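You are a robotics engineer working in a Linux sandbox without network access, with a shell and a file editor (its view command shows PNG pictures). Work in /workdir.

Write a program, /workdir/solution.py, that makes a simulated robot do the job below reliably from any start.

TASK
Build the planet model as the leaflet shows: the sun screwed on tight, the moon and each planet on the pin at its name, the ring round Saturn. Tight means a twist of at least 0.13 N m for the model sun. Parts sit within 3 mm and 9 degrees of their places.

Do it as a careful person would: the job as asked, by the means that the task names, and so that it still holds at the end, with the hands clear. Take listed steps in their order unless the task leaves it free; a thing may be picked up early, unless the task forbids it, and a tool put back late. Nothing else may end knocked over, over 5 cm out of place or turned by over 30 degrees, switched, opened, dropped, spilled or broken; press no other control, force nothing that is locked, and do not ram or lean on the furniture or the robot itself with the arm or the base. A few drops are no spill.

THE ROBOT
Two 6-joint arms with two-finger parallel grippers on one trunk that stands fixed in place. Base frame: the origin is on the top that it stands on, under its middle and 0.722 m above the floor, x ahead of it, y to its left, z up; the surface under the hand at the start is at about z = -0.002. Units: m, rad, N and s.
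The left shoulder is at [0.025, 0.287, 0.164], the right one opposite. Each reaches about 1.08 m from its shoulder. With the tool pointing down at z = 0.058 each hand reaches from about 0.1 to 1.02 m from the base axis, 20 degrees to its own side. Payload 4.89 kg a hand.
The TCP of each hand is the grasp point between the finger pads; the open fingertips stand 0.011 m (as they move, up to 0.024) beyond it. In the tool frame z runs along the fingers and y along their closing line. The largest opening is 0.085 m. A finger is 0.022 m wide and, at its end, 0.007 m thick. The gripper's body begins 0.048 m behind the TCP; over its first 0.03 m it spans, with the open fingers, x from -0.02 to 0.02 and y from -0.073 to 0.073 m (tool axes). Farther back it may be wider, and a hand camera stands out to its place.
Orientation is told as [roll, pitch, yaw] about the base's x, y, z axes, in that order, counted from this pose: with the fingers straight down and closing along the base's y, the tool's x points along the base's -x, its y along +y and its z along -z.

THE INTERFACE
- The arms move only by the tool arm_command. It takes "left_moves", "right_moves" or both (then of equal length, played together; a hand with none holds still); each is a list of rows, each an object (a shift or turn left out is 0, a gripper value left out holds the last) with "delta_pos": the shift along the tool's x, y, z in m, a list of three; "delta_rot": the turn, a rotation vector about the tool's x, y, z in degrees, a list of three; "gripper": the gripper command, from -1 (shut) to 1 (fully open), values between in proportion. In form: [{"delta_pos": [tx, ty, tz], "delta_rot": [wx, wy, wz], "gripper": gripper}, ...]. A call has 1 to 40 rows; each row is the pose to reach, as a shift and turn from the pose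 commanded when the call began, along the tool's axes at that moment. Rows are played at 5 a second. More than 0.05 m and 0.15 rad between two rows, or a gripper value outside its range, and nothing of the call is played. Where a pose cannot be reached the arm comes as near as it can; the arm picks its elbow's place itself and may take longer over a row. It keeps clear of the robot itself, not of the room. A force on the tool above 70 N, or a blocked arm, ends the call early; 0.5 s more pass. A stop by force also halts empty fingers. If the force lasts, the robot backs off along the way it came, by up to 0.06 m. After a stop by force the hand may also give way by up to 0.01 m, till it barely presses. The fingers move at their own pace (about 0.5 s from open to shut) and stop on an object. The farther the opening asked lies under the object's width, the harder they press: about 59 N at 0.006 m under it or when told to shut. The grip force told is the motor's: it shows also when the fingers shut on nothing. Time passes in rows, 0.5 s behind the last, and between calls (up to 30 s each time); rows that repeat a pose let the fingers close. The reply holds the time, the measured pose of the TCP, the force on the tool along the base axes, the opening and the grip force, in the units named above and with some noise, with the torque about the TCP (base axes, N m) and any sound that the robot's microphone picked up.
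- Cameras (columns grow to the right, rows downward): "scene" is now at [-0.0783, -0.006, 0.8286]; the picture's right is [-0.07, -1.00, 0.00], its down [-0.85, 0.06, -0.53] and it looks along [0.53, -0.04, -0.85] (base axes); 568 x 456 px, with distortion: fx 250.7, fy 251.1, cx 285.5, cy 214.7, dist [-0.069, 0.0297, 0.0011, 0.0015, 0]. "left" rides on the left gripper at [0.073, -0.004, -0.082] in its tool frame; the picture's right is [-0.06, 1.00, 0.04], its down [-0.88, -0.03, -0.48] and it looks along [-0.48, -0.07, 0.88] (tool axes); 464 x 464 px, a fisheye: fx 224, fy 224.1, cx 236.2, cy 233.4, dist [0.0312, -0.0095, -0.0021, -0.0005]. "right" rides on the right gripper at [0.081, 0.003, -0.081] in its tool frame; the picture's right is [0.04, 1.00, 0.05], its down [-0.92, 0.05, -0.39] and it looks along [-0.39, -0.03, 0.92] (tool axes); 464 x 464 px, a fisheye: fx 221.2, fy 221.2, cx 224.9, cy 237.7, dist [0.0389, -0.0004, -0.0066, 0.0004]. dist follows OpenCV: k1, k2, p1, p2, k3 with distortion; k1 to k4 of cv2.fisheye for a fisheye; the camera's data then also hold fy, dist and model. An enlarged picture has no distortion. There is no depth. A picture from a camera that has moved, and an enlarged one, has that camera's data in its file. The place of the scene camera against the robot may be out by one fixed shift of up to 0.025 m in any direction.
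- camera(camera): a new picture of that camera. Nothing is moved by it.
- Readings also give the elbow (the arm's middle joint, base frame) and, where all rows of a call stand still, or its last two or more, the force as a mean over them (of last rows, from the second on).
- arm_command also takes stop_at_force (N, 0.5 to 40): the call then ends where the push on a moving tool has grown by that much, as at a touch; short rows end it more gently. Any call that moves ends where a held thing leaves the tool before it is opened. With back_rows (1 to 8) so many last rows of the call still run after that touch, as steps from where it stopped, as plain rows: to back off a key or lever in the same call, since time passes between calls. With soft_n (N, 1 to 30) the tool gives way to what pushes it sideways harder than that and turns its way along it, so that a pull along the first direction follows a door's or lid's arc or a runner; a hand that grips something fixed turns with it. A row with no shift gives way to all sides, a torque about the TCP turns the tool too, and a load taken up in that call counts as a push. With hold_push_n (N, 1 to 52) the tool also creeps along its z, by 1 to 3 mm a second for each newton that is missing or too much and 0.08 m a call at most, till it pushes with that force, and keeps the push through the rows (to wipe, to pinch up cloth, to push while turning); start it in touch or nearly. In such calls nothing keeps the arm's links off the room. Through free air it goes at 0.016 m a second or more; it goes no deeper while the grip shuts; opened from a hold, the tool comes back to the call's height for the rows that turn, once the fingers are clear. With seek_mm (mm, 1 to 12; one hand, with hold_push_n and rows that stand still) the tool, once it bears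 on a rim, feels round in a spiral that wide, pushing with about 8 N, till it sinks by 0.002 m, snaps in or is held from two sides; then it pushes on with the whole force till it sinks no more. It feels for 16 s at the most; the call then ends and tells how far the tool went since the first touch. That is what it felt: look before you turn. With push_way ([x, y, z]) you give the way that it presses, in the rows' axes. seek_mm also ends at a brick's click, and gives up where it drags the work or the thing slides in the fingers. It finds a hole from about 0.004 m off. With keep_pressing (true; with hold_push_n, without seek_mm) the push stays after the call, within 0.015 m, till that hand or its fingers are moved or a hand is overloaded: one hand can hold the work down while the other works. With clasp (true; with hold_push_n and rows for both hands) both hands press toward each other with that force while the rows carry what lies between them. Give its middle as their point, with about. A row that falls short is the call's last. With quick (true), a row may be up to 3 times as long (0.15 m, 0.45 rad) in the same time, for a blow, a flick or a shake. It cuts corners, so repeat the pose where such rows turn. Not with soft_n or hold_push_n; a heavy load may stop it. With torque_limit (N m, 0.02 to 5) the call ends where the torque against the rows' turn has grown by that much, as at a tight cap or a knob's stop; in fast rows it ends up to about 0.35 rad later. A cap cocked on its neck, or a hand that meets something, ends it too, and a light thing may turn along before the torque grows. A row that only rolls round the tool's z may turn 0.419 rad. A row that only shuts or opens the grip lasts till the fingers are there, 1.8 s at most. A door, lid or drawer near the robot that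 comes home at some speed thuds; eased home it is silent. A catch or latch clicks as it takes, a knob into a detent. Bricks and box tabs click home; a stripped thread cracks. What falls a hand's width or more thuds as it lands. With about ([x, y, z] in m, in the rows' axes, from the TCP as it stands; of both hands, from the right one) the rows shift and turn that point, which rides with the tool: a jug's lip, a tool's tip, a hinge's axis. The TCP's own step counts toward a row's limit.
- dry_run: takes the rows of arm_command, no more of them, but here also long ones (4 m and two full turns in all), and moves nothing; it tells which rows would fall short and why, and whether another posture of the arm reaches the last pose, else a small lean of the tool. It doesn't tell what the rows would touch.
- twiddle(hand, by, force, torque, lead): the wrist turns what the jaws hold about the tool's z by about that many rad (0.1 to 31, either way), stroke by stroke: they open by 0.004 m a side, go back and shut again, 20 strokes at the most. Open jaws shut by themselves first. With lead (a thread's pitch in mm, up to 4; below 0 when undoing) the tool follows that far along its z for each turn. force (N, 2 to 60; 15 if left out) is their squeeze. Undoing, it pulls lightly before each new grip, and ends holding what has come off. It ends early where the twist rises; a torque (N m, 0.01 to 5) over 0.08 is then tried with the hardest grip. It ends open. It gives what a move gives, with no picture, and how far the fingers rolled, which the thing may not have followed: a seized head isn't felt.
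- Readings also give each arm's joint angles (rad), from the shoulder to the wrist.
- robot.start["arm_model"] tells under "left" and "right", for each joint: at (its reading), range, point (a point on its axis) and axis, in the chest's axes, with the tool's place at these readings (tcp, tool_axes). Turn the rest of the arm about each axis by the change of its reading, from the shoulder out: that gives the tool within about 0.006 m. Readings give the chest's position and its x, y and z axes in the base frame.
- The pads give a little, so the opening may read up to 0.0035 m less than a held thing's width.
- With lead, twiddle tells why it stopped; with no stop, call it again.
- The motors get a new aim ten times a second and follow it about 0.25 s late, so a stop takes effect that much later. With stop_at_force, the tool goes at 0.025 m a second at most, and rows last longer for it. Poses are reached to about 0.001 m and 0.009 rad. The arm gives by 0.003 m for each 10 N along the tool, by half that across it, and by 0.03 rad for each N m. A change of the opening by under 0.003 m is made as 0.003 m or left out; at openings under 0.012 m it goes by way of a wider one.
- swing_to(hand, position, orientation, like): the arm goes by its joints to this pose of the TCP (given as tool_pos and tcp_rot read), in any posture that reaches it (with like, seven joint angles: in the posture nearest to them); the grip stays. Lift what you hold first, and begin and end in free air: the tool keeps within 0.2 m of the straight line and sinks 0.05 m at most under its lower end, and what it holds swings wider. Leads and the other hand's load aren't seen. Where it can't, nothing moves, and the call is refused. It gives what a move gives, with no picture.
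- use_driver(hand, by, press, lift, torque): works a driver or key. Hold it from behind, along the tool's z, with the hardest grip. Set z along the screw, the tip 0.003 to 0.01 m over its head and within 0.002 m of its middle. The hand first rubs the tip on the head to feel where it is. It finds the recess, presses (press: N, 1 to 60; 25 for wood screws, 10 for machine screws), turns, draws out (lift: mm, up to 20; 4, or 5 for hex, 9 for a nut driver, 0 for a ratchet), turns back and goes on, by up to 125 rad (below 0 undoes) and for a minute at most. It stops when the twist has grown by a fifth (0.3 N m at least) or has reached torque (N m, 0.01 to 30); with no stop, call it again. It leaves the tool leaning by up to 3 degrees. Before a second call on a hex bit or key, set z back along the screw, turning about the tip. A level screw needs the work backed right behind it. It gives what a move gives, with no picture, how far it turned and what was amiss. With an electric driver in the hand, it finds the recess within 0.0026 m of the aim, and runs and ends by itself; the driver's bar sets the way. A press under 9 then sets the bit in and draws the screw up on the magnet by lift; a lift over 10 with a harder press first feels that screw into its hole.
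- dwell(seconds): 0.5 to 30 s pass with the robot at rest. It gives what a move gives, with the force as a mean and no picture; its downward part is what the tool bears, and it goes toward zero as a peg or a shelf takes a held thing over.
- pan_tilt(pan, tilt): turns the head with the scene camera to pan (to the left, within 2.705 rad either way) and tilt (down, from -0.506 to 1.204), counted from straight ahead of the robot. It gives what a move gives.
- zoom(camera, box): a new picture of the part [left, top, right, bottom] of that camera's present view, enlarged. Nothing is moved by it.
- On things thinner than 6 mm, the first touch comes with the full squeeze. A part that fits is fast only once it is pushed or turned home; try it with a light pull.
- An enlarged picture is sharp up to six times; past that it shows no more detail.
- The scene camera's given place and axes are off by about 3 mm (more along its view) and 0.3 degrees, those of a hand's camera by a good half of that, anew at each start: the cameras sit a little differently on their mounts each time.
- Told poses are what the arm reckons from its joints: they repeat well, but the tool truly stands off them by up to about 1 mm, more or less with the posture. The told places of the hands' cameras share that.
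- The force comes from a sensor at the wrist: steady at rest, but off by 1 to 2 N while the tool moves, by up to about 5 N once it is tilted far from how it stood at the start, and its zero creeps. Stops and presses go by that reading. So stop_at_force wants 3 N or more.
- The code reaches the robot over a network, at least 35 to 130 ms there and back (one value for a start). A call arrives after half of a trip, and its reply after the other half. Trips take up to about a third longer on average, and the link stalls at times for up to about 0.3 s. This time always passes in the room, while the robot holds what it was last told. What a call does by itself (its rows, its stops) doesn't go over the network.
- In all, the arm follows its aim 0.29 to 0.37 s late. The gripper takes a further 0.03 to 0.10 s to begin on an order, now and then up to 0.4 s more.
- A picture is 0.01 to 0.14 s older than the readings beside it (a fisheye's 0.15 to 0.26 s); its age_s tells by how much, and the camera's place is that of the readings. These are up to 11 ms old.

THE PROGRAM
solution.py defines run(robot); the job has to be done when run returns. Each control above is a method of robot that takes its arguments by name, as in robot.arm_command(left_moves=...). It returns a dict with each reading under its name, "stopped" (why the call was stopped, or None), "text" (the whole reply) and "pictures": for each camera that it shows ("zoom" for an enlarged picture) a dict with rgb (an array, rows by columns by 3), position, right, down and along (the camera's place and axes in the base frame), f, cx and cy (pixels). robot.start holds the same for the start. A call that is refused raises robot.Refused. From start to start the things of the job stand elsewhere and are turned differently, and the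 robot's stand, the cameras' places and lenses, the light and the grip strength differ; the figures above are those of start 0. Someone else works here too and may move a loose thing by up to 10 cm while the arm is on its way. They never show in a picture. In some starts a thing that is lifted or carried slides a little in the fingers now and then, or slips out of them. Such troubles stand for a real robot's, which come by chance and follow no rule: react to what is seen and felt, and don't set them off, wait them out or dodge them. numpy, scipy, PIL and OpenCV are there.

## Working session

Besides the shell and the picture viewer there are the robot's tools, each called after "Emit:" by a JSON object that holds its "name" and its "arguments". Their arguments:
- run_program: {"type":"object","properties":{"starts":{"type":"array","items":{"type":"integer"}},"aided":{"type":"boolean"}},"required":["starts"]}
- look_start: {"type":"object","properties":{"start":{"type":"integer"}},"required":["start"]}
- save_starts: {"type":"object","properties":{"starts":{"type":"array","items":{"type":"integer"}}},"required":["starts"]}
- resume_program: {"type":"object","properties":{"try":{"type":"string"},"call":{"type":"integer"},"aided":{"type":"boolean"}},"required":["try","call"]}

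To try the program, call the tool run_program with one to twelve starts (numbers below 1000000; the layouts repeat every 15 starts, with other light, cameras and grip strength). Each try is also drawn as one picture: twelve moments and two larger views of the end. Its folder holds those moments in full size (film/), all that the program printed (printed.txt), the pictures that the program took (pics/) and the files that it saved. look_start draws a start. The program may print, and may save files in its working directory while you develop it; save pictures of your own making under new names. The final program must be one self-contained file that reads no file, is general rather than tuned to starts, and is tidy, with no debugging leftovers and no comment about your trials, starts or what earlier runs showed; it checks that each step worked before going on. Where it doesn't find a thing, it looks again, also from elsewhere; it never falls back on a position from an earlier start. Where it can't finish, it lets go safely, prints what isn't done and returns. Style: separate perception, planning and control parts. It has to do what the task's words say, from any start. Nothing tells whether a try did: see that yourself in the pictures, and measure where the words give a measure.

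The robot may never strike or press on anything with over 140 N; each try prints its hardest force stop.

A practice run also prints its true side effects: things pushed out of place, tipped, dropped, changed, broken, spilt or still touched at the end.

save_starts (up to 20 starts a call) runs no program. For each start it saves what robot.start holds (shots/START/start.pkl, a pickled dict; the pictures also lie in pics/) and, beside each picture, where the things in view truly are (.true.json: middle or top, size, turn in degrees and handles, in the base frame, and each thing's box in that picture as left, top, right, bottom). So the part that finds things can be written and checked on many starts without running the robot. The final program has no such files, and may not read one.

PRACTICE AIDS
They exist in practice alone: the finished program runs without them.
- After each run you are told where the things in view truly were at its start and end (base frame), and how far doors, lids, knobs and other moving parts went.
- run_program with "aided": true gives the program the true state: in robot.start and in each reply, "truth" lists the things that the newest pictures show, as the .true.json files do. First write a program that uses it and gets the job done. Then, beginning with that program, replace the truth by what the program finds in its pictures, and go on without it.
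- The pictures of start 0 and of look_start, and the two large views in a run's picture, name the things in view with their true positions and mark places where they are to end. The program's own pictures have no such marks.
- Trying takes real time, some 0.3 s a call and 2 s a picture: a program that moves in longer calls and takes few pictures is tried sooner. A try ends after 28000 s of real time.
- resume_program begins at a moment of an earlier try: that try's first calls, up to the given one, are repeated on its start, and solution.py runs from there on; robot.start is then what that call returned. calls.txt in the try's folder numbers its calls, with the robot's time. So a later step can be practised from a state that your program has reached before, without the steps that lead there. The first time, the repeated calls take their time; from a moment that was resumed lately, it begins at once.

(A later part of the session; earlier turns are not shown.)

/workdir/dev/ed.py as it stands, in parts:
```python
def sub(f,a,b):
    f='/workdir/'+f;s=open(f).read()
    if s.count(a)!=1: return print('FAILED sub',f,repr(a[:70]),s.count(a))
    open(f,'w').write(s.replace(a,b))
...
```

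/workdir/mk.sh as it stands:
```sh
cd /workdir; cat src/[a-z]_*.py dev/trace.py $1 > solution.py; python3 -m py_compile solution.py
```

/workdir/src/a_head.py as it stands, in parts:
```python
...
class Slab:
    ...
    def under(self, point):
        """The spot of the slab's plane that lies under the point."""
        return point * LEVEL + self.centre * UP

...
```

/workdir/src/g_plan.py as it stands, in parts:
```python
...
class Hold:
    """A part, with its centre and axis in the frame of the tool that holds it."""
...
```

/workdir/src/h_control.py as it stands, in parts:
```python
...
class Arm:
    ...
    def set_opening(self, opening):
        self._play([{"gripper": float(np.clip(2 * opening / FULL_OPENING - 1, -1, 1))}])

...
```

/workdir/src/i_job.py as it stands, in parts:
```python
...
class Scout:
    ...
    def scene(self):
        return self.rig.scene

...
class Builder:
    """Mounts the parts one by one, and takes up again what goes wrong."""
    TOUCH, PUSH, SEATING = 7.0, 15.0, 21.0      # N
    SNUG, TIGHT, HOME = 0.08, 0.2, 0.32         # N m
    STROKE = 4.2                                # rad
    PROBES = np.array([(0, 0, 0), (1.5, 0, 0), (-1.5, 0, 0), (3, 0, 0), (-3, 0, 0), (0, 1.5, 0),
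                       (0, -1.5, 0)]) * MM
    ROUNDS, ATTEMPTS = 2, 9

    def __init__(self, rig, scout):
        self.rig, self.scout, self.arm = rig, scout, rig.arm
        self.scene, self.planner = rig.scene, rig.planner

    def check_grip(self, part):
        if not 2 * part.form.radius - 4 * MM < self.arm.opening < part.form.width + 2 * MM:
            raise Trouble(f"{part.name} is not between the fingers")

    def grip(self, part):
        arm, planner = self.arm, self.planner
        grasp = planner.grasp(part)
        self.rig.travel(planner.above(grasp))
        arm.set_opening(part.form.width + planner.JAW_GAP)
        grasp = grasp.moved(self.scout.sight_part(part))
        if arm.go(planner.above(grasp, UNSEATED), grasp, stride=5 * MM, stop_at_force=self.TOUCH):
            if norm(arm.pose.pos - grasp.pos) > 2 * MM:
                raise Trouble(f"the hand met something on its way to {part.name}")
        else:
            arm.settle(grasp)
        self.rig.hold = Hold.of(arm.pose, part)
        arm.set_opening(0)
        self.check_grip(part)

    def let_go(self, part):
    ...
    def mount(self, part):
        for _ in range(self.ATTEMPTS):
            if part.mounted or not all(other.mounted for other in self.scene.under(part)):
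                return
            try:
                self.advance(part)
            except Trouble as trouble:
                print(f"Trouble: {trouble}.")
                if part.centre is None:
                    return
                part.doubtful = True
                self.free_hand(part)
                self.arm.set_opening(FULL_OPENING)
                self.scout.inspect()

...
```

Emit:
{"name": "resume_program", "arguments": {"try": "035_start91", "call": 272, "aided": true}}

```text
start 91: the program ran to its end; ended at 623 s after 12 calls; force stops 0; side effects: none; picture: runs/040_start91/film.png
truly, at the start (base frame, m): model mercury middle [0.23, 0.123, 0.014], turned 36.0 degrees; model venus middle [0.629, -0.311, 0.017], turned 70.0 degrees; model earth middle [0.354, 0.083, 0.018], turned 11.0 degrees; model moon middle [0.64, -0.228, 0.013], turned 151.0 degrees; model mars middle [0.716, -0.311, 0.016], turned -155.0 degrees; long rod middle [0.206, 0.034, 0.043], turned 139.0 degrees; model jupiter middle [0.314, 0.126, 0.028], turned 136.0 degrees; long rod middle [0.239, -0.002, 0.043], turned 108.0 degrees; model saturn middle [0.676, -0.268, 0.024], turned -99.0 degrees; planet ring middle [0.291, 0.056, 0.009], turned -61.0 degrees; short rod middle [0.545, -0.335, 0.03], turned 112.0 degrees; model uranus middle [0.593, -0.271, 0.02], turned -33.0 degrees; short rod middle [0.578, -0.371, 0.03], turned -91.0 degrees; model neptune middle [0.271, 0.173, 0.02], turned 41.0 degrees; model sun middle [0.661, -0.381, 0.024], turned 56.0 degrees; leaflet middle [0.29, -0.386, 0.123], turned 133.0 degrees
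truly, at the end (base frame, m): model mercury middle [0.231, 0.123, 0.014], turned 27.0 degrees; model venus middle [0.629, -0.311, 0.017], turned 70.0 degrees; model earth middle [0.354, 0.083, 0.018], turned 11.0 degrees; long rod middle [0.206, 0.033, 0.043], turned 139.0 degrees; model jupiter middle [0.314, 0.126, 0.028], turned 136.0 degrees; long rod middle [0.239, -0.003, 0.043], turned 108.0 degrees; model saturn middle [0.676, -0.268, 0.024], turned -99.0 degrees; planet ring middle [0.29, 0.056, 0.009], turned -61.0 degrees; short rod middle [0.545, -0.335, 0.03], turned 112.0 degrees; model uranus middle [0.592, -0.271, 0.02], turned -33.0 degrees; model neptune middle [0.27, 0.173, 0.02], turned 41.0 degrees; model sun middle [0.517, -0.218, 0.062], turned -135.0 degrees; green work board middle [0.453, -0.112, 0.003], turned 133.0 degrees; planet model base middle [0.436, -0.13, 0.022], turned 132.0 degrees; orange t-shirt middle [-0.118, 0.166, 0.001], its own corners (two of the hem, then the upper outer ends) [[-0.213, 0.228, 0.004], [-0.156, 0.278, -0.002], [-0.089, 0.233, 0.0], [-0.185, 0.144, 0.001]], the middle of its top edge [-0.197, 0.245, -0.001], 28% lying open
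0.0175 611.1 0.0172 0.7 [-0.4, -1.2, 0.3] None [([0.231, 0.123, 0.015], 2, 28.0)]
0 612.2 0.0172 56.9 [-0.3, -1.2, 0.8] None [([0.231, 0.123, 0.015], 2, 27.0)]
0.0293 613.3 0.0297 0.0 [0.3, -0.9, 0.0] None [([0.231, 0.123, 0.014], 0, 27.0)]
0.0175 614.3 0.0176 0.0 [0.3, -0.8, 0.3] None [([0.231, 0.123, 0.015], 2, 27.0)]
0 615.4 0.0172 56.1 [0.0, -0.8, 0.7] None [([0.231, 0.123, 0.015], 3, 27.0)]
0.0293 616.5 0.0297 0.0 [0.0, -0.7, 0.6] None [([0.23, 0.123, 0.014], 0, 27.0)]
0.0175 617.6 0.0176 0.1 [-0.2, -0.2, 0.6] None [([0.231, 0.123, 0.014], 0, 27.0)]
0 618.7 0.0172 56.5 [-0.9, -0.8, 1.0] None [([0.231, 0.123, 0.014], 0, 27.0)]
0.0293 619.7 0.0297 0.0 [-0.1, -0.3, 0.2] None [([0.231, 0.123, 0.014], 0, 27.0)]
0.0175 620.8 0.0176 0.1 [0.0, 0.2, 0.3] None [([0.231, 0.123, 0.014], 0, 27.0)]
0 622.1 0.0172 56.6 [-0.2, -0.1, 1.0] None [([0.231, 0.123, 0.014], 0, 27.0)]
0.0293 623.2 0.0297 0.0 [0.1, 0.0, 0.6] None [([0.231, 0.123, 0.014], 0, 27.0)]
```

```bash
cd /workdir; cat dev/ed.py; cat > /tmp/e.py <<'EOF'
exec(open('dev/ed.py').read())
f='src/i_job.py'
sub(f,'''    def grip(self, part):
        arm, planner''','''    def squeeze(self, part):
        """Shut the jaws on the part, touching it softly first."""
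        self.arm.set_opening(part.form.width - MM)
        self.arm.set_opening(0)
        self.check_grip(part)

    def grip(self, part):
        arm, planner''')
sub(f,'''        self.rig.hold = Hold.of(arm.pose, part)
        arm.set_opening(0)
        self.check_grip(part)
''','''        self.rig.hold = Hold.of(arm.pose, part)
        self.squeeze(part)
''')
sub(f,'''            arm.set_opening(0)
            self.check_grip(part)
            if snug''','''            self.squeeze(part)
            if snug''')
sub(f,'''    ROUNDS, ATTEMPTS = 2, 9
''','''    ROUNDS, ATTEMPTS, MOST_TROUBLES = 2, 9, 30
''')
sub(f,'''        self.scene, self.planner = rig.scene, rig.planner
''','''        self.scene, self.planner = rig.scene, rig.planner
        self.troubles = 0
''')
sub(f,'''            if part.mounted or not all(other.mounted for other in self.scene.under(part)):
                return
''','''            due = not part.mounted and all(other.mounted for other in self.scene.under(part))
            if not due or self.troubles >= self.MOST_TROUBLES:
                return
''')
sub(f,'''                print(f"Trouble: {trouble}.")
''','''                print(f"Trouble: {trouble}.")
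                self.troubles += 1
''')
EOF
python3 /tmp/e.py; sh mk.sh; cat dev/sum.sh; cat dev/chk.py
```

```text
def sub(f,a,b):
    f='/workdir/'+f;s=open(f).read()
    if s.count(a)!=1: return print('FAILED sub',f,repr(a[:70]),s.count(a))
    open(f,'w').write(s.replace(a,b))
def between(f,a,z,b):
    "replace from a up to (not including) z; z=None: to the end"
    f='/workdir/'+f;s=open(f).read()
    if s.count(a)!=1 or (z and z not in s[s.index(a)+1:]):
        open('/tmp/failed_%d.txt'%len(b),'w').write(b);return print('FAILED between',f,repr(a[:70]),s.count(a),'/tmp/failed_%d.txt'%len(b))
    i=s.index(a); j=len(s) if z is None else s.index(z,i+1); open(f,'w').write(s[:i]+b+s[j:])
# condensed log of the troubled parts
for r in "$@"; do echo "== $r"; grep -E "FAULT|SLID|^ {0,2}TROUBLE|find_lie|find_shown.*Seen|find_fallen|parking|> search|thud" runs/$r/log.txt | grep -v "SLID model saturn.* [23][0-9]\.[0-9]\] 0 ->" | sed -E 's/\(v[v0-9,]*\)//; s/^ *//; s/#([0-9]+) .*(heard.*)/#\1 \2/; s/Hold\(//; s/Pose\([^)]*\) ->/->/' | cut -c1-150; done
exec(open('/workdir/dev/dv.py').read())
import re
for r in sorted(sum([glob.glob(f'/workdir/runs/{a}*') for a in sys.argv[1:]],[])):
    r=r.split('/')[-1]; log=open(f'runs/{r}/log.txt').read(); d,V=loadrun(r)
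    if not d['base']: continue
    m=re.findall(r'> tighten (\S+)\n(.*?)< tighten',log,re.S)
    tw=[[round(100*(float(x)-float(s))) for x in re.findall(r' T (\S+)',b)] for s,b in m]
    mer=[(float(x[2]),x[0],x[1]) for x in re.findall(r'find_(near|racked|held) \(?[v\d,]+\)? (.*?) (?:\.\.|0\.|->).*Seen.*,([\d.]+)\)',log)]
    T={}
    for raw in d['raw'][-3:]:
        for t in raw[5] or []: T[t['name']]=t
    print(r,[(len(t),t[0],t[-4:]) for t in tw],sorted(mer)[:2],'None:',re.findall(r'find_(\w+) \(?[v\d,]+\)? (.*?) (?:\.\. |0\.\S* \S* )?-> None',log)[:3],'tilt',max(t['tilt'] for t in T.values()) if T else '')
```

Emit:
{"name": "run_program", "arguments": {"starts": [200,201,202,203,204,205,206,207]}}

```text
start 200: the program ran to its end; ended at 863 s after 469 calls; force stops 0; side effects: none; picture: runs/041_start200/film.png
truly, at the start (base frame, m): model mercury middle [0.311, 0.083, 0.015], turned 146.0 degrees; model venus middle [0.423, 0.032, 0.018], turned -72.0 degrees; model earth middle [0.638, -0.37, 0.019], turned 6.0 degrees; model moon middle [0.657, -0.293, 0.013], turned -56.0 degrees; model mars middle [0.719, -0.38, 0.016], turned 3.0 degrees; long rod middle [0.555, -0.383, 0.042], turned -107.0 degrees; model jupiter middle [0.39, 0.077, 0.027], turned 53.0 degrees; long rod middle [0.278, 0.002, 0.042], turned 28.0 degrees; model saturn middle [0.687, -0.334, 0.023], turned 126.0 degrees; planet ring middle [0.36, 0.015, 0.01], turned 149.0 degrees; short rod middle [0.305, -0.036, 0.03], turned -72.0 degrees; model uranus middle [0.608, -0.328, 0.02], turned -170.0 degrees; short rod middle [0.583, -0.421, 0.03], turned -92.0 degrees; model neptune middle [0.355, 0.126, 0.02], turned -155.0 degrees; model sun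 middle [0.642, -0.424, 0.024], turned -13.0 degrees; leaflet middle [0.227, -0.318, 0.124], turned 118.0 degrees
truly, at the end (base frame, m): model mercury middle [0.551, -0.211, 0.044], turned 104.0 degrees; model venus middle [0.468, -0.244, 0.046], turned -72.0 degrees; model earth middle [0.51, -0.178, 0.047], turned 21.0 degrees; model moon middle [0.523, -0.135, 0.042], turned -82.0 degrees; model mars middle [0.44, -0.2, 0.045], turned 4.0 degrees; long rod middle [0.483, -0.124, 0.044], turned -106.0 degrees; model jupiter middle [0.483, -0.124, 0.095], turned 53.0 degrees; long rod middle [0.402, -0.147, 0.044], turned 28.0 degrees; model saturn middle [0.402, -0.147, 0.091], turned 126.0 degrees; planet ring middle [0.402, -0.148, 0.091], turned 134.0 degrees; short rod middle [0.378, -0.088, 0.031], turned -73.0 degrees; model uranus middle [0.45, -0.07, 0.063], turned -171.0 degrees; short rod middle [0.45, -0.07, 0.031], turned -92.0 degrees; model neptune middle [0.378, -0.088, 0.063], turned -72.0 degrees; model sun middle [0.542, -0.271, 0.059], turned 51.0 degrees; planet model base middle [0.476, -0.179, 0.022], turned 126.0 degrees
The planet model is built.

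start 201: the program ran to its end; ended at 888 s after 474 calls; force stops 0; side effects: none; picture: runs/041_start201/film.png
truly, at the start (base frame, m): model mercury middle [0.214, 0.105, 0.02], turned 31.0 degrees; model venus middle [0.335, 0.083, 0.023], turned -25.0 degrees; model earth middle [0.246, 0.157, 0.024], turned -35.0 degrees; model moon middle [0.642, -0.171, 0.019], turned 175.0 degrees; model mars middle [0.724, -0.239, 0.022], turned -103.0 degrees; long rod middle [0.603, -0.313, 0.048], turned 78.0 degrees; model jupiter middle [0.292, 0.119, 0.033], turned 58.0 degrees; long rod middle [0.239, -0.011, 0.048], turned 149.0 degrees; model saturn middle [0.682, -0.204, 0.029], turned -6.0 degrees; planet ring middle [0.278, 0.052, 0.015], turned 135.0 degrees; short rod middle [0.567, -0.284, 0.035], turned 123.0 degrees; model uranus middle [0.604, -0.217, 0.026], turned 151.0 degrees; short rod middle [0.203, 0.018, 0.035], turned -167.0 degrees; model neptune middle [0.643, -0.25, 0.026], turned 92.0 degrees; model sun middle [0.685, -0.306, 0.03], turned 122.0 degrees; planet model base middle [0.438, -0.105, 0.028], turned 140.0 degrees
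truly, at the end (base frame, m): model mercury middle [0.519, -0.118, 0.049], turned 114.0 degrees; model venus middle [0.447, -0.171, 0.052], turned -25.0 degrees; model earth middle [0.471, -0.097, 0.053], turned -28.0 degrees; model moon middle [0.474, -0.053, 0.048], turned 129.0 degrees; model mars middle [0.41, -0.136, 0.051], turned -110.0 degrees; long rod middle [0.36, -0.094, 0.049], turned 78.0 degrees; model jupiter middle [0.432, -0.051, 0.101], turned 57.0 degrees; long rod middle [0.432, -0.051, 0.049], turned -174.0 degrees; model saturn middle [0.36, -0.094, 0.097], turned -7.0 degrees; planet ring middle [0.36, -0.095, 0.096], turned 135.0 degrees; short rod middle [0.321, -0.043, 0.037], turned 122.0 degrees; model uranus middle [0.387, -0.007, 0.069], turned 150.0 degrees; short rod middle [0.387, -0.007, 0.037], turned -167.0 degrees; model neptune middle [0.321, -0.044, 0.068], turned 92.0 degrees; model sun middle [0.526, -0.179, 0.065], turned -58.0 degrees; planet model base middle [0.439, -0.106, 0.028], turned 140.0 degrees
The planet model is built.

start 202: the program ran to its end; ended at 909 s after 480 calls; force stops 0; side effects: none; picture: runs/041_start202/film.png
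truly, at the start (base frame, m): model mercury middle [0.299, 0.097, 0.013], turned 66.0 degrees; model venus middle [0.654, -0.341, 0.016], turned 154.0 degrees; model earth middle [0.415, 0.052, 0.017], turned 81.0 degrees; model moon middle [0.669, -0.262, 0.012], turned -2.0 degrees; model mars middle [0.737, -0.346, 0.015], turned 119.0 degrees; long rod middle [0.602, -0.395, 0.041], turned -29.0 degrees; model jupiter middle [0.379, 0.096, 0.026], turned -93.0 degrees; long rod middle [0.27, 0.013, 0.041], turned -3.0 degrees; model saturn middle [0.702, -0.302, 0.022], turned 129.0 degrees; planet ring middle [0.351, 0.032, 0.008], turned 108.0 degrees; short rod middle [0.3, -0.023, 0.028], turned -12.0 degrees; model uranus middle [0.341, 0.143, 0.019], turned 129.0 degrees; short rod middle [0.572, -0.359, 0.028], turned 177.0 degrees; model neptune middle [0.622, -0.301, 0.019], turned -34.0 degrees; model sun middle [0.671, -0.436, 0.023], turned -60.0 degrees; leaflet middle [0.252, -0.343, 0.123], turned 125.0 degrees
truly, at the end (base frame, m): model mercury middle [0.559, -0.185, 0.042], turned 20.0 degrees; model venus middle [0.478, -0.223, 0.045], turned 153.0 degrees; model earth middle [0.516, -0.154, 0.046], turned 29.0 degrees; model moon middle [0.526, -0.111, 0.041], turned -30.0 degrees; model mars middle [0.447, -0.181, 0.044], turned 119.0 degrees; long rod middle [0.486, -0.101, 0.043], turned -29.0 degrees; model jupiter middle [0.486, -0.101, 0.095], turned -93.0 degrees; long rod middle [0.405, -0.13, 0.043], turned -4.0 degrees; model saturn middle [0.405, -0.13, 0.091], turned 131.0 degrees; planet ring middle [0.406, -0.13, 0.09], turned 102.0 degrees; short rod middle [0.449, -0.049, 0.03], turned -12.0 degrees; model uranus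 middle [0.449, -0.049, 0.062], turned 120.0 degrees; short rod middle [0.377, -0.072, 0.03], turned 177.0 degrees; model neptune middle [0.378, -0.072, 0.062], turned -35.0 degrees; model sun middle [0.554, -0.246, 0.059], turned 110.0 degrees; planet model base middle [0.482, -0.157, 0.021], turned 129.0 degrees
Stopped: the base of the model is nowhere to be seen.
The planet model is built.

start 203: the program ran to its end; ended at 846 s after 466 calls; force stops 0; side effects: none; picture: runs/041_start203/film.png
truly, at the start (base frame, m): model mercury middle [0.244, 0.147, 0.016], turned 134.0 degrees; model venus middle [0.598, -0.245, 0.019], turned -139.0 degrees; model earth middle [0.634, -0.285, 0.02], turned 59.0 degrees; model moon middle [0.645, -0.203, 0.015], turned 142.0 degrees; model mars middle [0.719, -0.285, 0.018], turned 39.0 degrees; long rod middle [0.55, -0.308, 0.045], turned -76.0 degrees; model jupiter middle [0.326, 0.15, 0.03], turned 132.0 degrees; long rod middle [0.219, 0.059, 0.045], turned 100.0 degrees; model saturn middle [0.68, -0.242, 0.026], turned 132.0 degrees; planet ring middle [0.303, 0.082, 0.011], turned 122.0 degrees; short rod middle [0.251, 0.023, 0.032], turned -131.0 degrees; model uranus middle [0.284, 0.196, 0.022], turned 168.0 degrees; short rod middle [0.583, -0.344, 0.032], turned -51.0 degrees; model neptune middle [0.365, 0.106, 0.022], turned 162.0 degrees; model sun middle [0.639, -0.349, 0.026], turned -168.0 degrees; leaflet middle [0.282, -0.335, 0.125], turned 131.0 degrees
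truly, at the end (base frame, m): model mercury middle [0.526, -0.129, 0.046], turned -151.0 degrees; model venus middle [0.444, -0.172, 0.049], turned -116.0 degrees; model earth middle [0.479, -0.099, 0.05], turned -15.0 degrees; model moon middle [0.489, -0.054, 0.045], turned 98.0 degrees; model mars middle [0.41, -0.13, 0.048], turned 39.0 degrees; long rod middle [0.446, -0.047, 0.047], turned -76.0 degrees; model jupiter middle [0.445, -0.047, 0.1], turned 132.0 degrees; long rod middle [0.365, -0.08, 0.047], turned 100.0 degrees; model saturn middle [0.365, -0.08, 0.096], turned 132.0 degrees; planet ring middle [0.365, -0.081, 0.096], turned 122.0 degrees; short rod middle [0.405, 0.006, 0.034], turned -131.0 degrees; model uranus middle [0.405, 0.005, 0.067], turned 161.0 degrees; short rod middle [0.333, -0.022, 0.034], turned -51.0 degrees; model neptune middle [0.333, -0.022, 0.066], turned 132.0 degrees; model sun middle [0.524, -0.192, 0.063], turned -96.0 degrees; planet model base middle [0.445, -0.104, 0.024], turned 132.0 degrees
The planet model is built.

start 204: the program ran to its end; ended at 841 s after 469 calls; force stops 0; side effects: none; picture: runs/041_start204/film.png
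truly, at the start (base frame, m): model mercury middle [0.623, -0.172, 0.022], turned -16.0 degrees; model venus middle [0.701, -0.249, 0.025], turned -24.0 degrees; model earth middle [0.331, 0.115, 0.026], turned -145.0 degrees; model moon middle [0.21, 0.148, 0.021], turned 144.0 degrees; model mars middle [0.617, -0.253, 0.024], turned 1.0 degrees; long rod middle [0.537, -0.281, 0.05], turned 148.0 degrees; model jupiter middle [0.29, 0.155, 0.035], turned 135.0 degrees; long rod middle [0.224, 0.027, 0.05], turned -54.0 degrees; model saturn middle [0.661, -0.209, 0.031], turned 135.0 degrees; planet ring middle [0.27, 0.088, 0.017], turned 129.0 degrees; short rod middle [0.19, 0.06, 0.037], turned 124.0 degrees; model uranus middle [0.246, 0.199, 0.028], turned 29.0 degrees; short rod middle [0.57, -0.314, 0.037], turned -64.0 degrees; model neptune middle [0.58, -0.217, 0.028], turned 5.0 degrees; model sun middle [0.646, -0.34, 0.032], turned 27.0 degrees; leaflet middle [0.201, -0.255, 0.131], turned 138.0 degrees
truly, at the end (base frame, m): model mercury middle [0.502, -0.106, 0.052], turned -55.0 degrees; model venus middle [0.424, -0.154, 0.055], turned -24.0 degrees; model earth middle [0.455, -0.08, 0.056], turned 162.0 degrees; model moon middle [0.461, -0.035, 0.05], turned 101.0 degrees; model mars middle [0.388, -0.115, 0.053], turned -14.0 degrees; long rod middle [0.341, -0.068, 0.052], turned 148.0 degrees; model jupiter middle [0.419, -0.03, 0.105], turned 136.0 degrees; long rod middle [0.419, -0.03, 0.052], turned -32.0 degrees; model saturn middle [0.341, -0.069, 0.101], turned 135.0 degrees; planet ring middle [0.341, -0.068, 0.1], turned 100.0 degrees; short rod middle [0.306, -0.013, 0.039], turned 124.0 degrees; model uranus middle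 [0.376, 0.018, 0.072], turned 30.0 degrees; short rod middle [0.376, 0.018, 0.039], turned -65.0 degrees; model neptune middle [0.306, -0.014, 0.071], turned 5.0 degrees; model sun middle [0.504, -0.169, 0.068], turned -164.0 degrees; planet model base middle [0.421, -0.087, 0.03], turned 135.0 degrees
The planet model is built.

start 205: the program ran to its end; ended at 852 s after 466 calls; force stops 0; side effects: none; picture: runs/041_start205/film.png
truly, at the start (base frame, m): model mercury middle [0.142, 0.175, 0.023], turned -157.0 degrees; model venus middle [0.585, -0.21, 0.027], turned 15.0 degrees; model earth middle [0.269, 0.149, 0.028], turned -159.0 degrees; model moon middle [0.586, -0.127, 0.022], turned 134.0 degrees; model mars middle [0.67, -0.2, 0.025], turned 85.0 degrees; long rod middle [0.504, -0.243, 0.052], turned 41.0 degrees; model jupiter middle [0.225, 0.188, 0.037], turned 139.0 degrees; long rod middle [0.541, -0.275, 0.052], turned 68.0 degrees; model saturn middle [0.626, -0.162, 0.033], turned 139.0 degrees; planet ring middle [0.209, 0.119, 0.018], turned 148.0 degrees; short rod middle [0.165, 0.052, 0.039], turned 31.0 degrees; model uranus middle [0.177, 0.23, 0.029], turned 1.0 degrees; short rod middle [0.128, 0.084, 0.039], turned 60.0 degrees; model neptune middle [0.544, -0.174, 0.029], turned 36.0 degrees; model sun middle [0.594, -0.297, 0.033], turned 3.0 degrees; planet model base middle [0.373, -0.051, 0.031], turned 139.0 degrees
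truly, at the end (base frame, m): model mercury middle [0.457, -0.066, 0.054], turned -172.0 degrees; model venus middle [0.381, -0.12, 0.057], turned 44.0 degrees; model earth middle [0.407, -0.043, 0.058], turned 154.0 degrees; model moon middle [0.411, 0.004, 0.052], turned 96.0 degrees; model mars middle [0.341, -0.082, 0.055], turned 86.0 degrees; long rod middle [0.367, 0.006, 0.054], turned 36.0 degrees; model jupiter middle [0.367, 0.006, 0.108], turned 141.0 degrees; long rod middle [0.29, -0.038, 0.054], turned 63.0 degrees; model saturn middle [0.29, -0.038, 0.104], turned 135.0 degrees; planet ring middle [0.29, -0.038, 0.104], turned 144.0 degrees; short rod middle [0.32, 0.053, 0.041], turned 29.0 degrees; model uranus middle [0.319, 0.053, 0.074], turned 90.0 degrees; short rod middle [0.251, 0.017, 0.041], turned 52.0 degrees; model neptune middle [0.25, 0.017, 0.074], turned 31.0 degrees; model sun middle [0.463, -0.13, 0.07], turned -151.0 degrees; planet model base middle [0.374, -0.052, 0.031], turned 139.0 degrees
The planet model is built.

start 206: the program ran to its end; ended at 832 s after 452 calls; force stops 0; side effects: none; picture: runs/041_start206/film.png
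truly, at the start (base frame, m): model mercury middle [0.256, 0.133, 0.017], turned -8.0 degrees; model venus middle [0.712, -0.282, 0.02], turned -67.0 degrees; model earth middle [0.373, 0.095, 0.021], turned -13.0 degrees; model moon middle [0.641, -0.202, 0.015], turned -179.0 degrees; model mars middle [0.63, -0.281, 0.018], turned -129.0 degrees; long rod middle [0.55, -0.303, 0.044], turned 35.0 degrees; model jupiter middle [0.675, -0.24, 0.03], turned -86.0 degrees; long rod middle [0.232, 0.049, 0.044], turned -39.0 degrees; model saturn middle [0.335, 0.136, 0.026], turned -115.0 degrees; planet ring middle [0.314, 0.071, 0.012], turned -32.0 degrees; short rod middle [0.581, -0.338, 0.032], turned 118.0 degrees; model uranus middle [0.295, 0.181, 0.023], turned 110.0 degrees; short rod middle [0.263, 0.015, 0.032], turned 133.0 degrees; model neptune middle [0.596, -0.243, 0.022], turned 45.0 degrees; model sun middle [0.64, -0.349, 0.026], turned -17.0 degrees; planet model base middle [0.448, -0.107, 0.024], turned 132.0 degrees
truly, at the end (base frame, m): model mercury middle [0.526, -0.132, 0.046], turned -46.0 degrees; model venus middle [0.448, -0.174, 0.049], turned -75.0 degrees; model earth middle [0.483, -0.104, 0.05], turned -65.0 degrees; model moon middle [0.491, -0.06, 0.044], turned 129.0 degrees; model mars middle [0.415, -0.134, 0.047], turned -122.0 degrees; long rod middle [0.45, -0.053, 0.046], turned 57.0 degrees; model jupiter middle [0.45, -0.053, 0.097], turned -86.0 degrees; long rod middle [0.372, -0.085, 0.046], turned -40.0 degrees; model saturn middle [0.372, -0.085, 0.093], turned -114.0 degrees; planet ring middle [0.373, -0.085, 0.093], turned -33.0 degrees; short rod middle [0.341, -0.03, 0.034], turned 119.0 degrees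; model uranus middle [0.411, -0.003, 0.065], turned 103.0 degrees; short rod middle [0.411, -0.003, 0.034], turned 133.0 degrees; model neptune middle [0.341, -0.03, 0.065], turned 44.0 degrees; model sun middle [0.525, -0.193, 0.062], turned 163.0 degrees; planet model base middle [0.449, -0.108, 0.024], turned 132.0 degrees
The planet model is built.

start 207: the program ran to its end; ended at 855 s after 464 calls; force stops 0; side effects: none; picture: runs/041_start207/film.png
truly, at the start (base frame, m): model mercury middle [0.255, 0.111, 0.016], turned 15.0 degrees; model venus middle [0.69, -0.361, 0.019], turned -27.0 degrees; model earth middle [0.299, 0.156, 0.02], turned -119.0 degrees; model moon middle [0.623, -0.272, 0.014], turned -83.0 degrees; model mars middle [0.604, -0.352, 0.017], turned 151.0 degrees; long rod middle [0.222, 0.026, 0.044], turned 36.0 degrees; model jupiter middle [0.337, 0.106, 0.029], turned 127.0 degrees; long rod middle [0.251, -0.013, 0.044], turned -47.0 degrees; model saturn middle [0.655, -0.315, 0.025], turned 127.0 degrees; planet ring middle [0.308, 0.04, 0.01], turned -63.0 degrees; short rod middle [0.519, -0.368, 0.031], turned 108.0 degrees; model uranus middle [0.572, -0.31, 0.022], turned -62.0 degrees; short rod middle [0.548, -0.407, 0.031], turned -167.0 degrees; model neptune middle [0.372, 0.06, 0.021], turned 137.0 degrees; model sun middle [0.605, -0.434, 0.025], turned -17.0 degrees; leaflet middle [0.214, -0.299, 0.125], turned 123.0 degrees
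truly, at the end (base frame, m): model mercury middle [0.511, -0.189, 0.046], turned -30.0 degrees; model venus middle [0.426, -0.225, 0.049], turned -34.0 degrees; model earth middle [0.468, -0.155, 0.05], turned -141.0 degrees; model moon middle [0.48, -0.111, 0.044], turned -105.0 degrees; model mars middle [0.396, -0.181, 0.047], turned 143.0 degrees; long rod middle [0.438, -0.1, 0.046], turned 44.0 degrees; model jupiter middle [0.439, -0.101, 0.1], turned 127.0 degrees; long rod middle [0.356, -0.126, 0.046], turned -46.0 degrees; model saturn middle [0.355, -0.126, 0.095], turned 127.0 degrees; planet ring middle [0.355, -0.127, 0.095], turned -58.0 degrees; short rod middle [0.403, -0.045, 0.033], turned 108.0 degrees; model uranus middle [0.403, -0.045, 0.066], turned -62.0 degrees; short rod middle [0.328, -0.066, 0.033], turned -167.0 degrees; model neptune middle [0.328, -0.066, 0.066], turned 99.0 degrees; model sun middle [0.503, -0.252, 0.062], turned 131.0 degrees; planet model base middle [0.433, -0.157, 0.023], turned 127.0 degrees
The planet model is built.
```

```bash
cd /workdir; grep -v dwell runs/041_start202/log.txt | tail -42 | cut -c1-220; cat src/d_view.py src/e_base.py; cat dev/dv.py
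```

```text
      #436 831.1 arm_c 1 [351.0, 33.5, 24.4] F [1.0, -1.0, 0.4] w 53.2 T 0.03
      #437 832.3 arm_c 1 [351.0, 33.5, 24.4] F [0.7, -0.7, 0.8] w 53.2 T 0.02
  #438 834.1 arm_c 5 [350.9, 33.6, 41.9] F [0.3, -0.2, 0.2] w 53.2 T 0.02
  > insert the ring Pose([405.2, -128.0, 104.7],0.00,0)
    #439 838.1 arm_c 16 [405.0, -127.7, 154.6] F [0.4, -0.4, 0.2] w 53.2 T 0.04
    > sight_hold
      = find_held v85 the ring -> Seen([405.9, -127.6, 140.6],[-0.005, 0.001, 1.0],0.91) (0.2s)
    > sight_base the ring
      = track_base (v86) Base([481.2, -154.3, 18.4],129.12,0.9345) -> Base([481.7, -155.1, 18.4],129.04,0.9345) (0.3s)
    #444 842.6 arm_c 3 [405.3, -128.9, 122.6] F [0.5, 0.2, 0.4] w 53.2 T 0.04
    #445 847.0 arm_c 18 stop=7.0 [405.4, -128.8, 106.8] F [0.7, 0.7, 0.9] w 53.2 T 0.04 stopped in row 18 FORCE
  #446 849.8 arm_c 10 hold=21.0 [406.4, -129.5, 106.2] F [-0.7, 1.0, 20.0] w 53.2 T 0.04
  > let_go the ring
    #447 851.4 arm_c 1 [406.4, -129.5, 106.2] F [0.9, 0.4, 0.9] w 65.2 T 0.05
    #448 852.9 arm_c 4 [405.2, -128.5, 147.2] F [0.9, -0.1, 0.1] w 65.2 T 0.04
  > check_seat the ring
    > sight_base the ring
      = track_base (v87) Base([481.7, -155.1, 18.4],129.04,0.9345) -> Base([481.7, -155.0, 18.4],129.12,0.9345) (0.3s)
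    > sight_part the ring
      = find_near (v88) the ring 0.008 0 -> Seen([406.0, -129.4, 90.2],[-0.009, -0.002, 1.0],0.85) (0.2s)
    < sight_part [-0.1, -0.8, 0.0]
#453 857.2 arm_c 1 [405.2, -128.6, 147.0] F [1.0, -0.2, 0.2] w 85.2 T 0.04
> inspect
  #454 859.4 arm_c 7 [481.5, -155.5, 218.5] F [0.1, 0.2, 0.4] w 85.2 T 0.04
  #457 868.4 arm_c 34 [482.3, -155.4, 218.5] F [0.7, -0.1, -0.1] w 85.2 T 0.04
  #460 873.3 arm_c 14 [481.5, -154.8, 218.4] F [0.7, -0.6, 0.6] w 85.2 T 0.03
  = track_base (v89,v90,v91) Base([481.7, -155.0, 18.4],129.12,0.9345) -> None (1.0s)
  > find_base
    #463 877.7 arm_c 7 [450.2, -50.0, 330.1] F [1.1, -0.2, 0.0] w 85.2 T 0.04
    = spot_base (v92) [450.0, -50.0, 0.0] -> Base([480.7, -147.8, 20.0],128.00,0.9700) (0.2s)
    #466 881.2 arm_c 6 [479.8, -148.0, 269.7] F [0.9, 0.8, 0.0] w 85.2 T 0.06
    = recognise_base (v93) Base([480.7, -147.8, 20.0],128.00,0.9700) -> None (0.4s)
    #469 887.0 arm_c 16 [550.7, 200.3, 328.5] F [1.1, -0.9, 0.6] w 85.2 T 0.02
    = spot_base (v94) [550.0, 200.0, 0.0] -> Base([485.5, -139.7, 20.0],128.00,0.9700) (0.3s)
    #472 892.2 arm_c 14 [486.6, -140.5, 271.1] F [0.7, -0.4, 0.3] w 85.2 T 0.04
    = recognise_base (v95) Base([485.5, -139.7, 20.0],128.00,0.9700) -> None (0.5s)
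    #475 900.2 arm_c 27 [612.4, -171.1, 330.6] F [0.6, -0.4, 0.4] w 85.2 T 0.03
    = spot_base (v96) [650.0, -200.0, 0.0] -> Base([486.5, -154.5, 20.0],130.00,0.9700) (0.2s)
    #478 908.0 arm_c 27 [486.1, -154.1, 270.4] F [0.8, -0.2, 0.9] w 85.2 T 0.04
    = recognise_base (v97) Base([486.5, -154.5, 20.0],130.00,0.9700) -> None (0.4s)
    TROUBLE the base of the model is nowhere to be seen
  TROUBLE the base of the model is nowhere to be seen
# ======================================================================================
# Perception: pictures, and fitting shapes to their edges
# ======================================================================================

@dataclass(frozen=True)
class Lens:
    """A pinhole camera; its axes are the picture's right, its down and the way it looks."""
    pos: np.ndarray
    axes: np.ndarray
    focus: float
    middle: np.ndarray

    @classmethod
    def of(cls, picture):
        axes = np.array([picture["right"], picture["down"], picture["along"]]).T
        return cls(np.array(picture["position"]), Rotation.from_matrix(axes).as_matrix(),
                   picture["f"], np.array([picture["cx"], picture["cy"]]))

    def remounted(self, error):
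        """The camera after a small shift and turn in its own axes."""
        return replace(self, pos=self.pos + self.axes @ error[:3], axes=self.axes @ turn(error[3:]))

    def project(self, points):
        local = (points - self.pos) @ self.axes
        return self.middle + self.focus * local[..., :2] / np.maximum(local[..., 2:], MM)

    def grain(self, points):
        """The length that one pixel spans at these points."""
        return np.maximum((points - self.pos) @ self.axes[:, 2], MM) / self.focus

    def trace(self, contour):
        """The contour's pixels and its normals in the picture."""
        pixels = self.project(contour.points)
        along = unit(self.project(contour.points + 0.1 * MM * contour.tangents) - pixels)
        return pixels, along[..., ::-1] * (1, -1)


TONE_MIX = np.float32([[0.2, 0.2, 0.2], [1, -1, 0], [0, -1, 1]]).T
DARK_LEVEL = 8


def tones(rgb):
    """Colours as brightness and two hues, on a log scale, so that shade changes only the first."""
    return np.log(np.float32(rgb) + DARK_LEVEL) @ TONE_MIX


def lookup(image, pixels):
    """The image's values at the nearest pixels."""
    columns = np.clip(pixels[..., 0] + 0.5, 0, image.shape[1] - 1).astype(int)
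    rows = np.clip(pixels[..., 1] + 0.5, 0, image.shape[0] - 1).astype(int)
    return image[rows, columns]


def resample(image, pixels):
    return cv2.remap(image, np.float32(pixels), None, cv2.INTER_LINEAR)


class View:
    """A picture of the hand's camera, and what the hand, some spheres and the base hide in it."""

    def __init__(self, rgb, lens, pose, hand, hiding, base):
        self.lens, self.pose, self.hand, self.base = lens, pose, hand, base
        self.colours = cv2.GaussianBlur(np.float32(rgb), (0, 0), 0.8)
        self.tones = tones(self.colours)
        self._edge_fields = {}
        self.by_hand = np.zeros(rgb.shape[:2], np.uint8)
        margin = int(4 * MM / lens.grain(pose.pos)) + 1
        for corners in hand.in_sight:
            hull = cv2.convexHull(np.int32(lens.project(pose.to_room(corners))))
            cv2.fillConvexPoly(self.by_hand, hull, 1)
            cv2.polylines(self.by_hand, [hull], True, 1, margin)
        self.free_range = np.full(rgb.shape[:2], np.inf, np.float32)
        for sphere in sorted(hiding, key=lambda sphere: -norm(sphere[:3] - lens.pos)):
            if (sphere[:3] - lens.pos) @ lens.axes[:, 2] > 2 * sphere[3]:
                outline = Contour.sphere(sphere[:3], sphere[3] + MM, lens.pos, 20).points
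                cv2.fillConvexPoly(self.free_range, np.int32(lens.project(outline)),
                                   norm(sphere[:3] - lens.pos))

    def shows(self, points, pixels):
        local = self.pose.to_tool(points)
        between_pads = (norm(local) < 45 * MM) & (abs(local[..., 1]) < self.hand.opening / 2 - MM)
        inside = (pixels > 4).all(-1) & (pixels < np.array(self.by_hand.shape[::-1]) - 5).all(-1)
        if self.base:
            inside &= ~self.base.hides(points, self.lens.pos)
        return (inside & (between_pads | (lookup(self.by_hand, pixels) == 0))
                & (norm(points - self.lens.pos) < lookup(self.free_range, pixels)))

    def edge_field(self, blur):
        """For each pixel, the doubled direction of the edge there, up to 1 long if it is clear."""
        blur = max(1, round(blur))
        if blur not in self._edge_fields:
            dy, dx = np.gradient(cv2.GaussianBlur(self.tones, (0, 0), blur), axis=(0, 1))
            doubled = np.stack([(dx * dx - dy * dy).sum(-1), (2 * dx * dy).sum(-1)], -1)
            power = (dx * dx + dy * dy).sum(-1, keepdims=True)
            self._edge_fields[blur] = doubled / (power + (0.035 / blur) ** 2)
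        return self._edge_fields[blur]

    def snap(self, contour, pixels, normals, reach):
        """How far along each normal the clearest edge within reach lies; nan if there is none."""
        grain = self.lens.grain(contour.points)
        limit = np.maximum(reach / grain, 2.0)
        span = np.median(limit) * 1.3 + 6
        steps = np.arange(-span, span, 0.5)
        colours = resample(self.colours, pixels[:, None] + steps[:, None] * normals[:, None])
        profiles = colours / (colours.mean(1, keepdims=True) + DARK_LEVEL) @ TONE_MIX
        strength = norm(gaussian_filter1d(profiles, 1.5, axis=1, order=1))
        if contour.drawn.any():
            stroke = max(1.5, 0.8 * MM / np.median(grain))
            slope = gaussian_filter1d(profiles[contour.drawn, :, 0], stroke, axis=1, order=1)
            strength[contour.drawn] = -3 * stroke * np.gradient(slope, axis=1)
        before, peak, after = strength[:, :-2], strength[:, 1:-1], strength[:, 2:]
        away = np.abs(steps[1:-1]) / limit[:, None]
        merit = peak * (1 - 0.6 * away) * ((peak > before) & (peak >= after) & (away <= 1))
        best = np.arange(len(pixels)), merit.argmax(1)
        before, peak, after = before[best], peak[best], after[best]
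        shift = steps[1:-1][best[1]] + 0.25 * (after - before) / (2 * peak - before - after + 1e-9)
        return np.where(merit[best] > 0.008, shift, np.nan)


@dataclass(frozen=True)
class Fit:
    values: np.ndarray
    support: float      # share of the contour in sight that lies on edges
    count: int          # number of contour points in sight


def fit_edges(views, model, guess, spread, reaches):
    """Adjust a model's values till its contours lie on the edges in the views.

    model(values, view) gives a lens and a contour; spread tells how far each value may stray from
    the guess; reaches are the ever smaller distances within which edges are sought.
    """
    def pixels_at(values, view, shown):
        lens, contour = model(values, view)
        return lens.project(contour.points[shown])

    guess, spread = np.asarray(guess, float), np.asarray(spread, float)
    strayed = np.zeros(len(guess))
    for reach in reaches:
        values, shifts, slopes, grains = guess + spread * strayed, [], [], []
        for view in views:
            lens, contour = model(values, view)
            shown = contour.shown & view.shows(contour.points, lens.project(contour.points))
            if shown.sum() < 5:
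                continue
            contour = Contour(*(array[shown] for array in astuple(contour)))
            pixels, normals = lens.trace(contour)
            grain = lens.grain(contour.points)
            grains.append(grain)
            shifts.append(grain * view.snap(contour, pixels, normals, reach))
            moves = [pixels_at(values + nudge, view, shown) - pixels
                     for nudge in np.diag(spread / 100)]
            slopes.append(100 * (grain * (moves * normals).sum(-1)).T)
        if not shifts:
            return Fit(values, 0.0, 0)
        shifts, slopes = np.nan_to_num(np.concatenate(shifts), nan=1.0), np.concatenate(slopes)
        step, noise = np.zeros(len(guess)), max(reach / 4, 0.2 * MM)
        for softness in (4, 2, 1, 1, 1):
            misses = (shifts - slopes @ step) / (softness * noise)
            weighted = slopes.T / (1 + misses ** 2) ** 1.5 / (2 * noise) ** 2
            step = np.linalg.solve(weighted @ slopes + np.eye(len(guess)),
                                   weighted @ shifts - strayed)
        strayed = strayed + step
    hits = np.abs(shifts - slopes @ step) < 0.3 * MM + 0.8 * np.concatenate(grains)
    return Fit(guess + spread * strayed, hits.mean(), len(hits))


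# ======================================================================================
# Perception: the board and the model's base
# ======================================================================================

PLAN_STEP = 4 * MM


def plan_points(centre, span):
    """The points of a map of the level square round the centre."""
    ticks = np.arange(-span, span + PLAN_STEP / 2, PLAN_STEP)
    return centre + np.stack(np.meshgrid(ticks, ticks, [0.0]), -1)[:, :, 0]


def plan_tones(views, points):
    """By how much the tones at the points of a map differ from the board's; nan where not seen.

    The board's tones in this light are the most common ones near its own.
    """
    plan = np.full(points.shape, np.nan, np.float32)
    for view in views:
        pixels = view.lens.project(points)
        shown = view.shows(points, pixels)
        plan[shown] = resample(view.tones, pixels)[shown]
    green, middle = tones(BOARD_COLOUR), plan[norm(points - points.mean((0, 1))) < 0.35]
    for leeway in (0.22, 0.18, 0.14, 0.1, 0.1):
        alike = (norm((middle - green)[:, 1:]) < leeway) & (middle[:, 0] < green[0] + leeway)
        green = np.median(np.vstack([green, middle[alike]]), 0)
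    return plan - green


def greenness(plan):
    """From 1 for the board's green to -1 for what is unlike it; 0 for what is not seen."""
    return np.nan_to_num(1 - 2 * np.tanh(norm(plan * (0.5, 1, 0.7)) / 0.22))


def blueness(plan):
    return np.nan_to_num(np.tanh((plan[..., 2] - 0.2) / 0.1))


def best_rectangle(inner, outer, centre, size):
    """The rectangle that scores best on the inner map, with a rim that does on the outer map."""
    def total(image, box):
        return cv2.boxFilter(image, -1, tuple(box), normalize=False, borderType=cv2.BORDER_CONSTANT)

    box = np.round(size / PLAN_STEP / 2).astype(int) * 2 + 1
    framed = box + 12
    middle, found = (len(inner) - 1) / 2, []
    for degrees in range(0, 180, 2):
        swivel = cv2.getRotationMatrix2D((middle, middle), degrees, 1)
        within, around = (cv2.warpAffine(image, swivel, image.shape) for image in (inner, outer))
        score = (total(within, box) / box.prod()
                 + (total(around, framed) - total(around, box)) / (framed.prod() - box.prod()))
        _, merit, _, (column, row) = cv2.minMaxLoc(score)
        slab = Slab(centre, np.radians(degrees), size)
        shift = PLAN_STEP * np.array([column - middle, row - middle, 0])
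        found.append((merit, replace(slab, centre=slab.to_room(shift))))
    return max(found, key=lambda entry: entry[0])[1]


def spot_base(views, near):
    """The base, roughly and either way round: a bluish rectangle on green."""
    centre = near * LEVEL + BASE_HEIGHT * UP
    plan = plan_tones(views, plan_points(centre, 0.5))
    slab = best_rectangle(blueness(plan), greenness(plan), centre, 0.97 * BASE_SIZE)
    return Base(slab.centre, slab.yaw, slab.size)


def find_board(views, base):
    centre = base.centre - base.scale * BASE_HEIGHT * UP
    points = plan_points(centre, 0.56)
    green = np.where(base.beyond(points) < 10 * MM, 1, greenness(plan_tones(views, points)))
    return best_rectangle(green, -green, centre, base.scale * BOARD_SIZE)


def base_from(values):
    return Base(values[:3], values[3], values[4] * BASE_SIZE)


def recognise_base(views, rough):
    """The base as its edges and orbits show it, or None if they are not there."""
    def model(values, view):
        return view.lens, base_from(values).contour(view.lens.pos)

    def edges_alone(values, view):
        contour = base_from(values).contour(view.lens.pos, SITES)
        return view.lens, contour.only(~contour.drawn)

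    spread = [0.02, 0.02, 0.01, 0.1, 0.05]
    outline = fit_edges(views, edges_alone, [*rough.centre, rough.yaw, rough.scale], spread,
                        np.array([16, 10, 5]) * MM).values
    fits = [fit_edges(views, model, outline + [0, 0, 0, flip, 0], spread,
                      np.array([6, 4, 2]) * MM) for flip in (0, np.pi)]
    best = max(fits, key=lambda fit: fit.support)
    return base_from(best.values) if best.support > 0.6 else None


def calibrate(views, base):
    """The base, and the error of the camera's mount, from views of the base from all round."""
    def model(values, view):
        return view.lens.remounted(values[5:]), base_from(values).contour(view.lens.pos)

    fit = fit_edges(views, model, [*base.centre, base.yaw, base.scale, *np.zeros(6)],
                    [0.01, 0.01, 0.01, 0.05, 0.05, *[0.6 * MM] * 3, *[0.002] * 3],
                    np.array([7, 5, 3, 2, 1, 1]) * MM)
    if fit.support < 0.6:
        raise Trouble("the views of the base do not agree")
    return base_from(fit.values), fit.values[5:]


def track_base(views, base):
    """The base after a small shift, or None if it is not there."""
    def model(values, view):
        return view.lens, base_from(values).contour(view.lens.pos)

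    fit = fit_edges(views, model, [*base.centre, base.yaw, base.scale],
                    [3 * MM, 3 * MM, 0, 0.01, 0], np.array([6, 4, 2, 1, 0.6]) * MM)
    return base_from(fit.values) if fit.support > 0.5 else None


import glob,pickle,sys,json,time
sys.path.insert(0,'/workdir/dev')
from ut import lay,get,tile,load
for f in sorted(glob.glob('/workdir/src/[a-h]_*.py')): exec(compile(open(f).read(),f,'exec'))
np.set_printoptions(precision=4,suppress=True,linewidth=200)
def mkview(r,err=None):
    rgb,l,p,o,pl=r[:5];rgb=rgb if rgb.ndim==3 else cv2.imdecode(rgb,1);L=Lens(*l)
    v=View(rgb,L if err is None else L.remounted(err),Pose(*p),HandShape(o,pl),r[6] if len(r)>6 else (),globals().get('base'));v.rgb=rgb;return v
def draw(v,cons,lens=None,mask=True):
    im=v.rgb.copy();lens=lens or v.lens
    if mask:
        cs,_=cv2.findContours(v.by_hand|np.uint8(v.free_range<9),cv2.RETR_LIST,cv2.CHAIN_APPROX_SIMPLE);cv2.drawContours(im,cs,-1,(255,0,255),1)
    for c in cons:
        px=lens.project(c.points)
        for q in px[c.shown&v.shows(c.points,px)]: cv2.circle(im,tuple((q*16).astype(int)),16,(255,0,0),-1,cv2.LINE_AA,4)
    return im
def loadrun(r):
    d=pickle.load(open(glob.glob(f'/workdir/runs/{r}/data.pkl')[0],'rb'))
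    class L:
        def __getitem__(s,i): return mkview(d['raw'][i]) if not isinstance(i,slice) else [mkview(r) for r in d['raw'][i]]
    return d,L()
```

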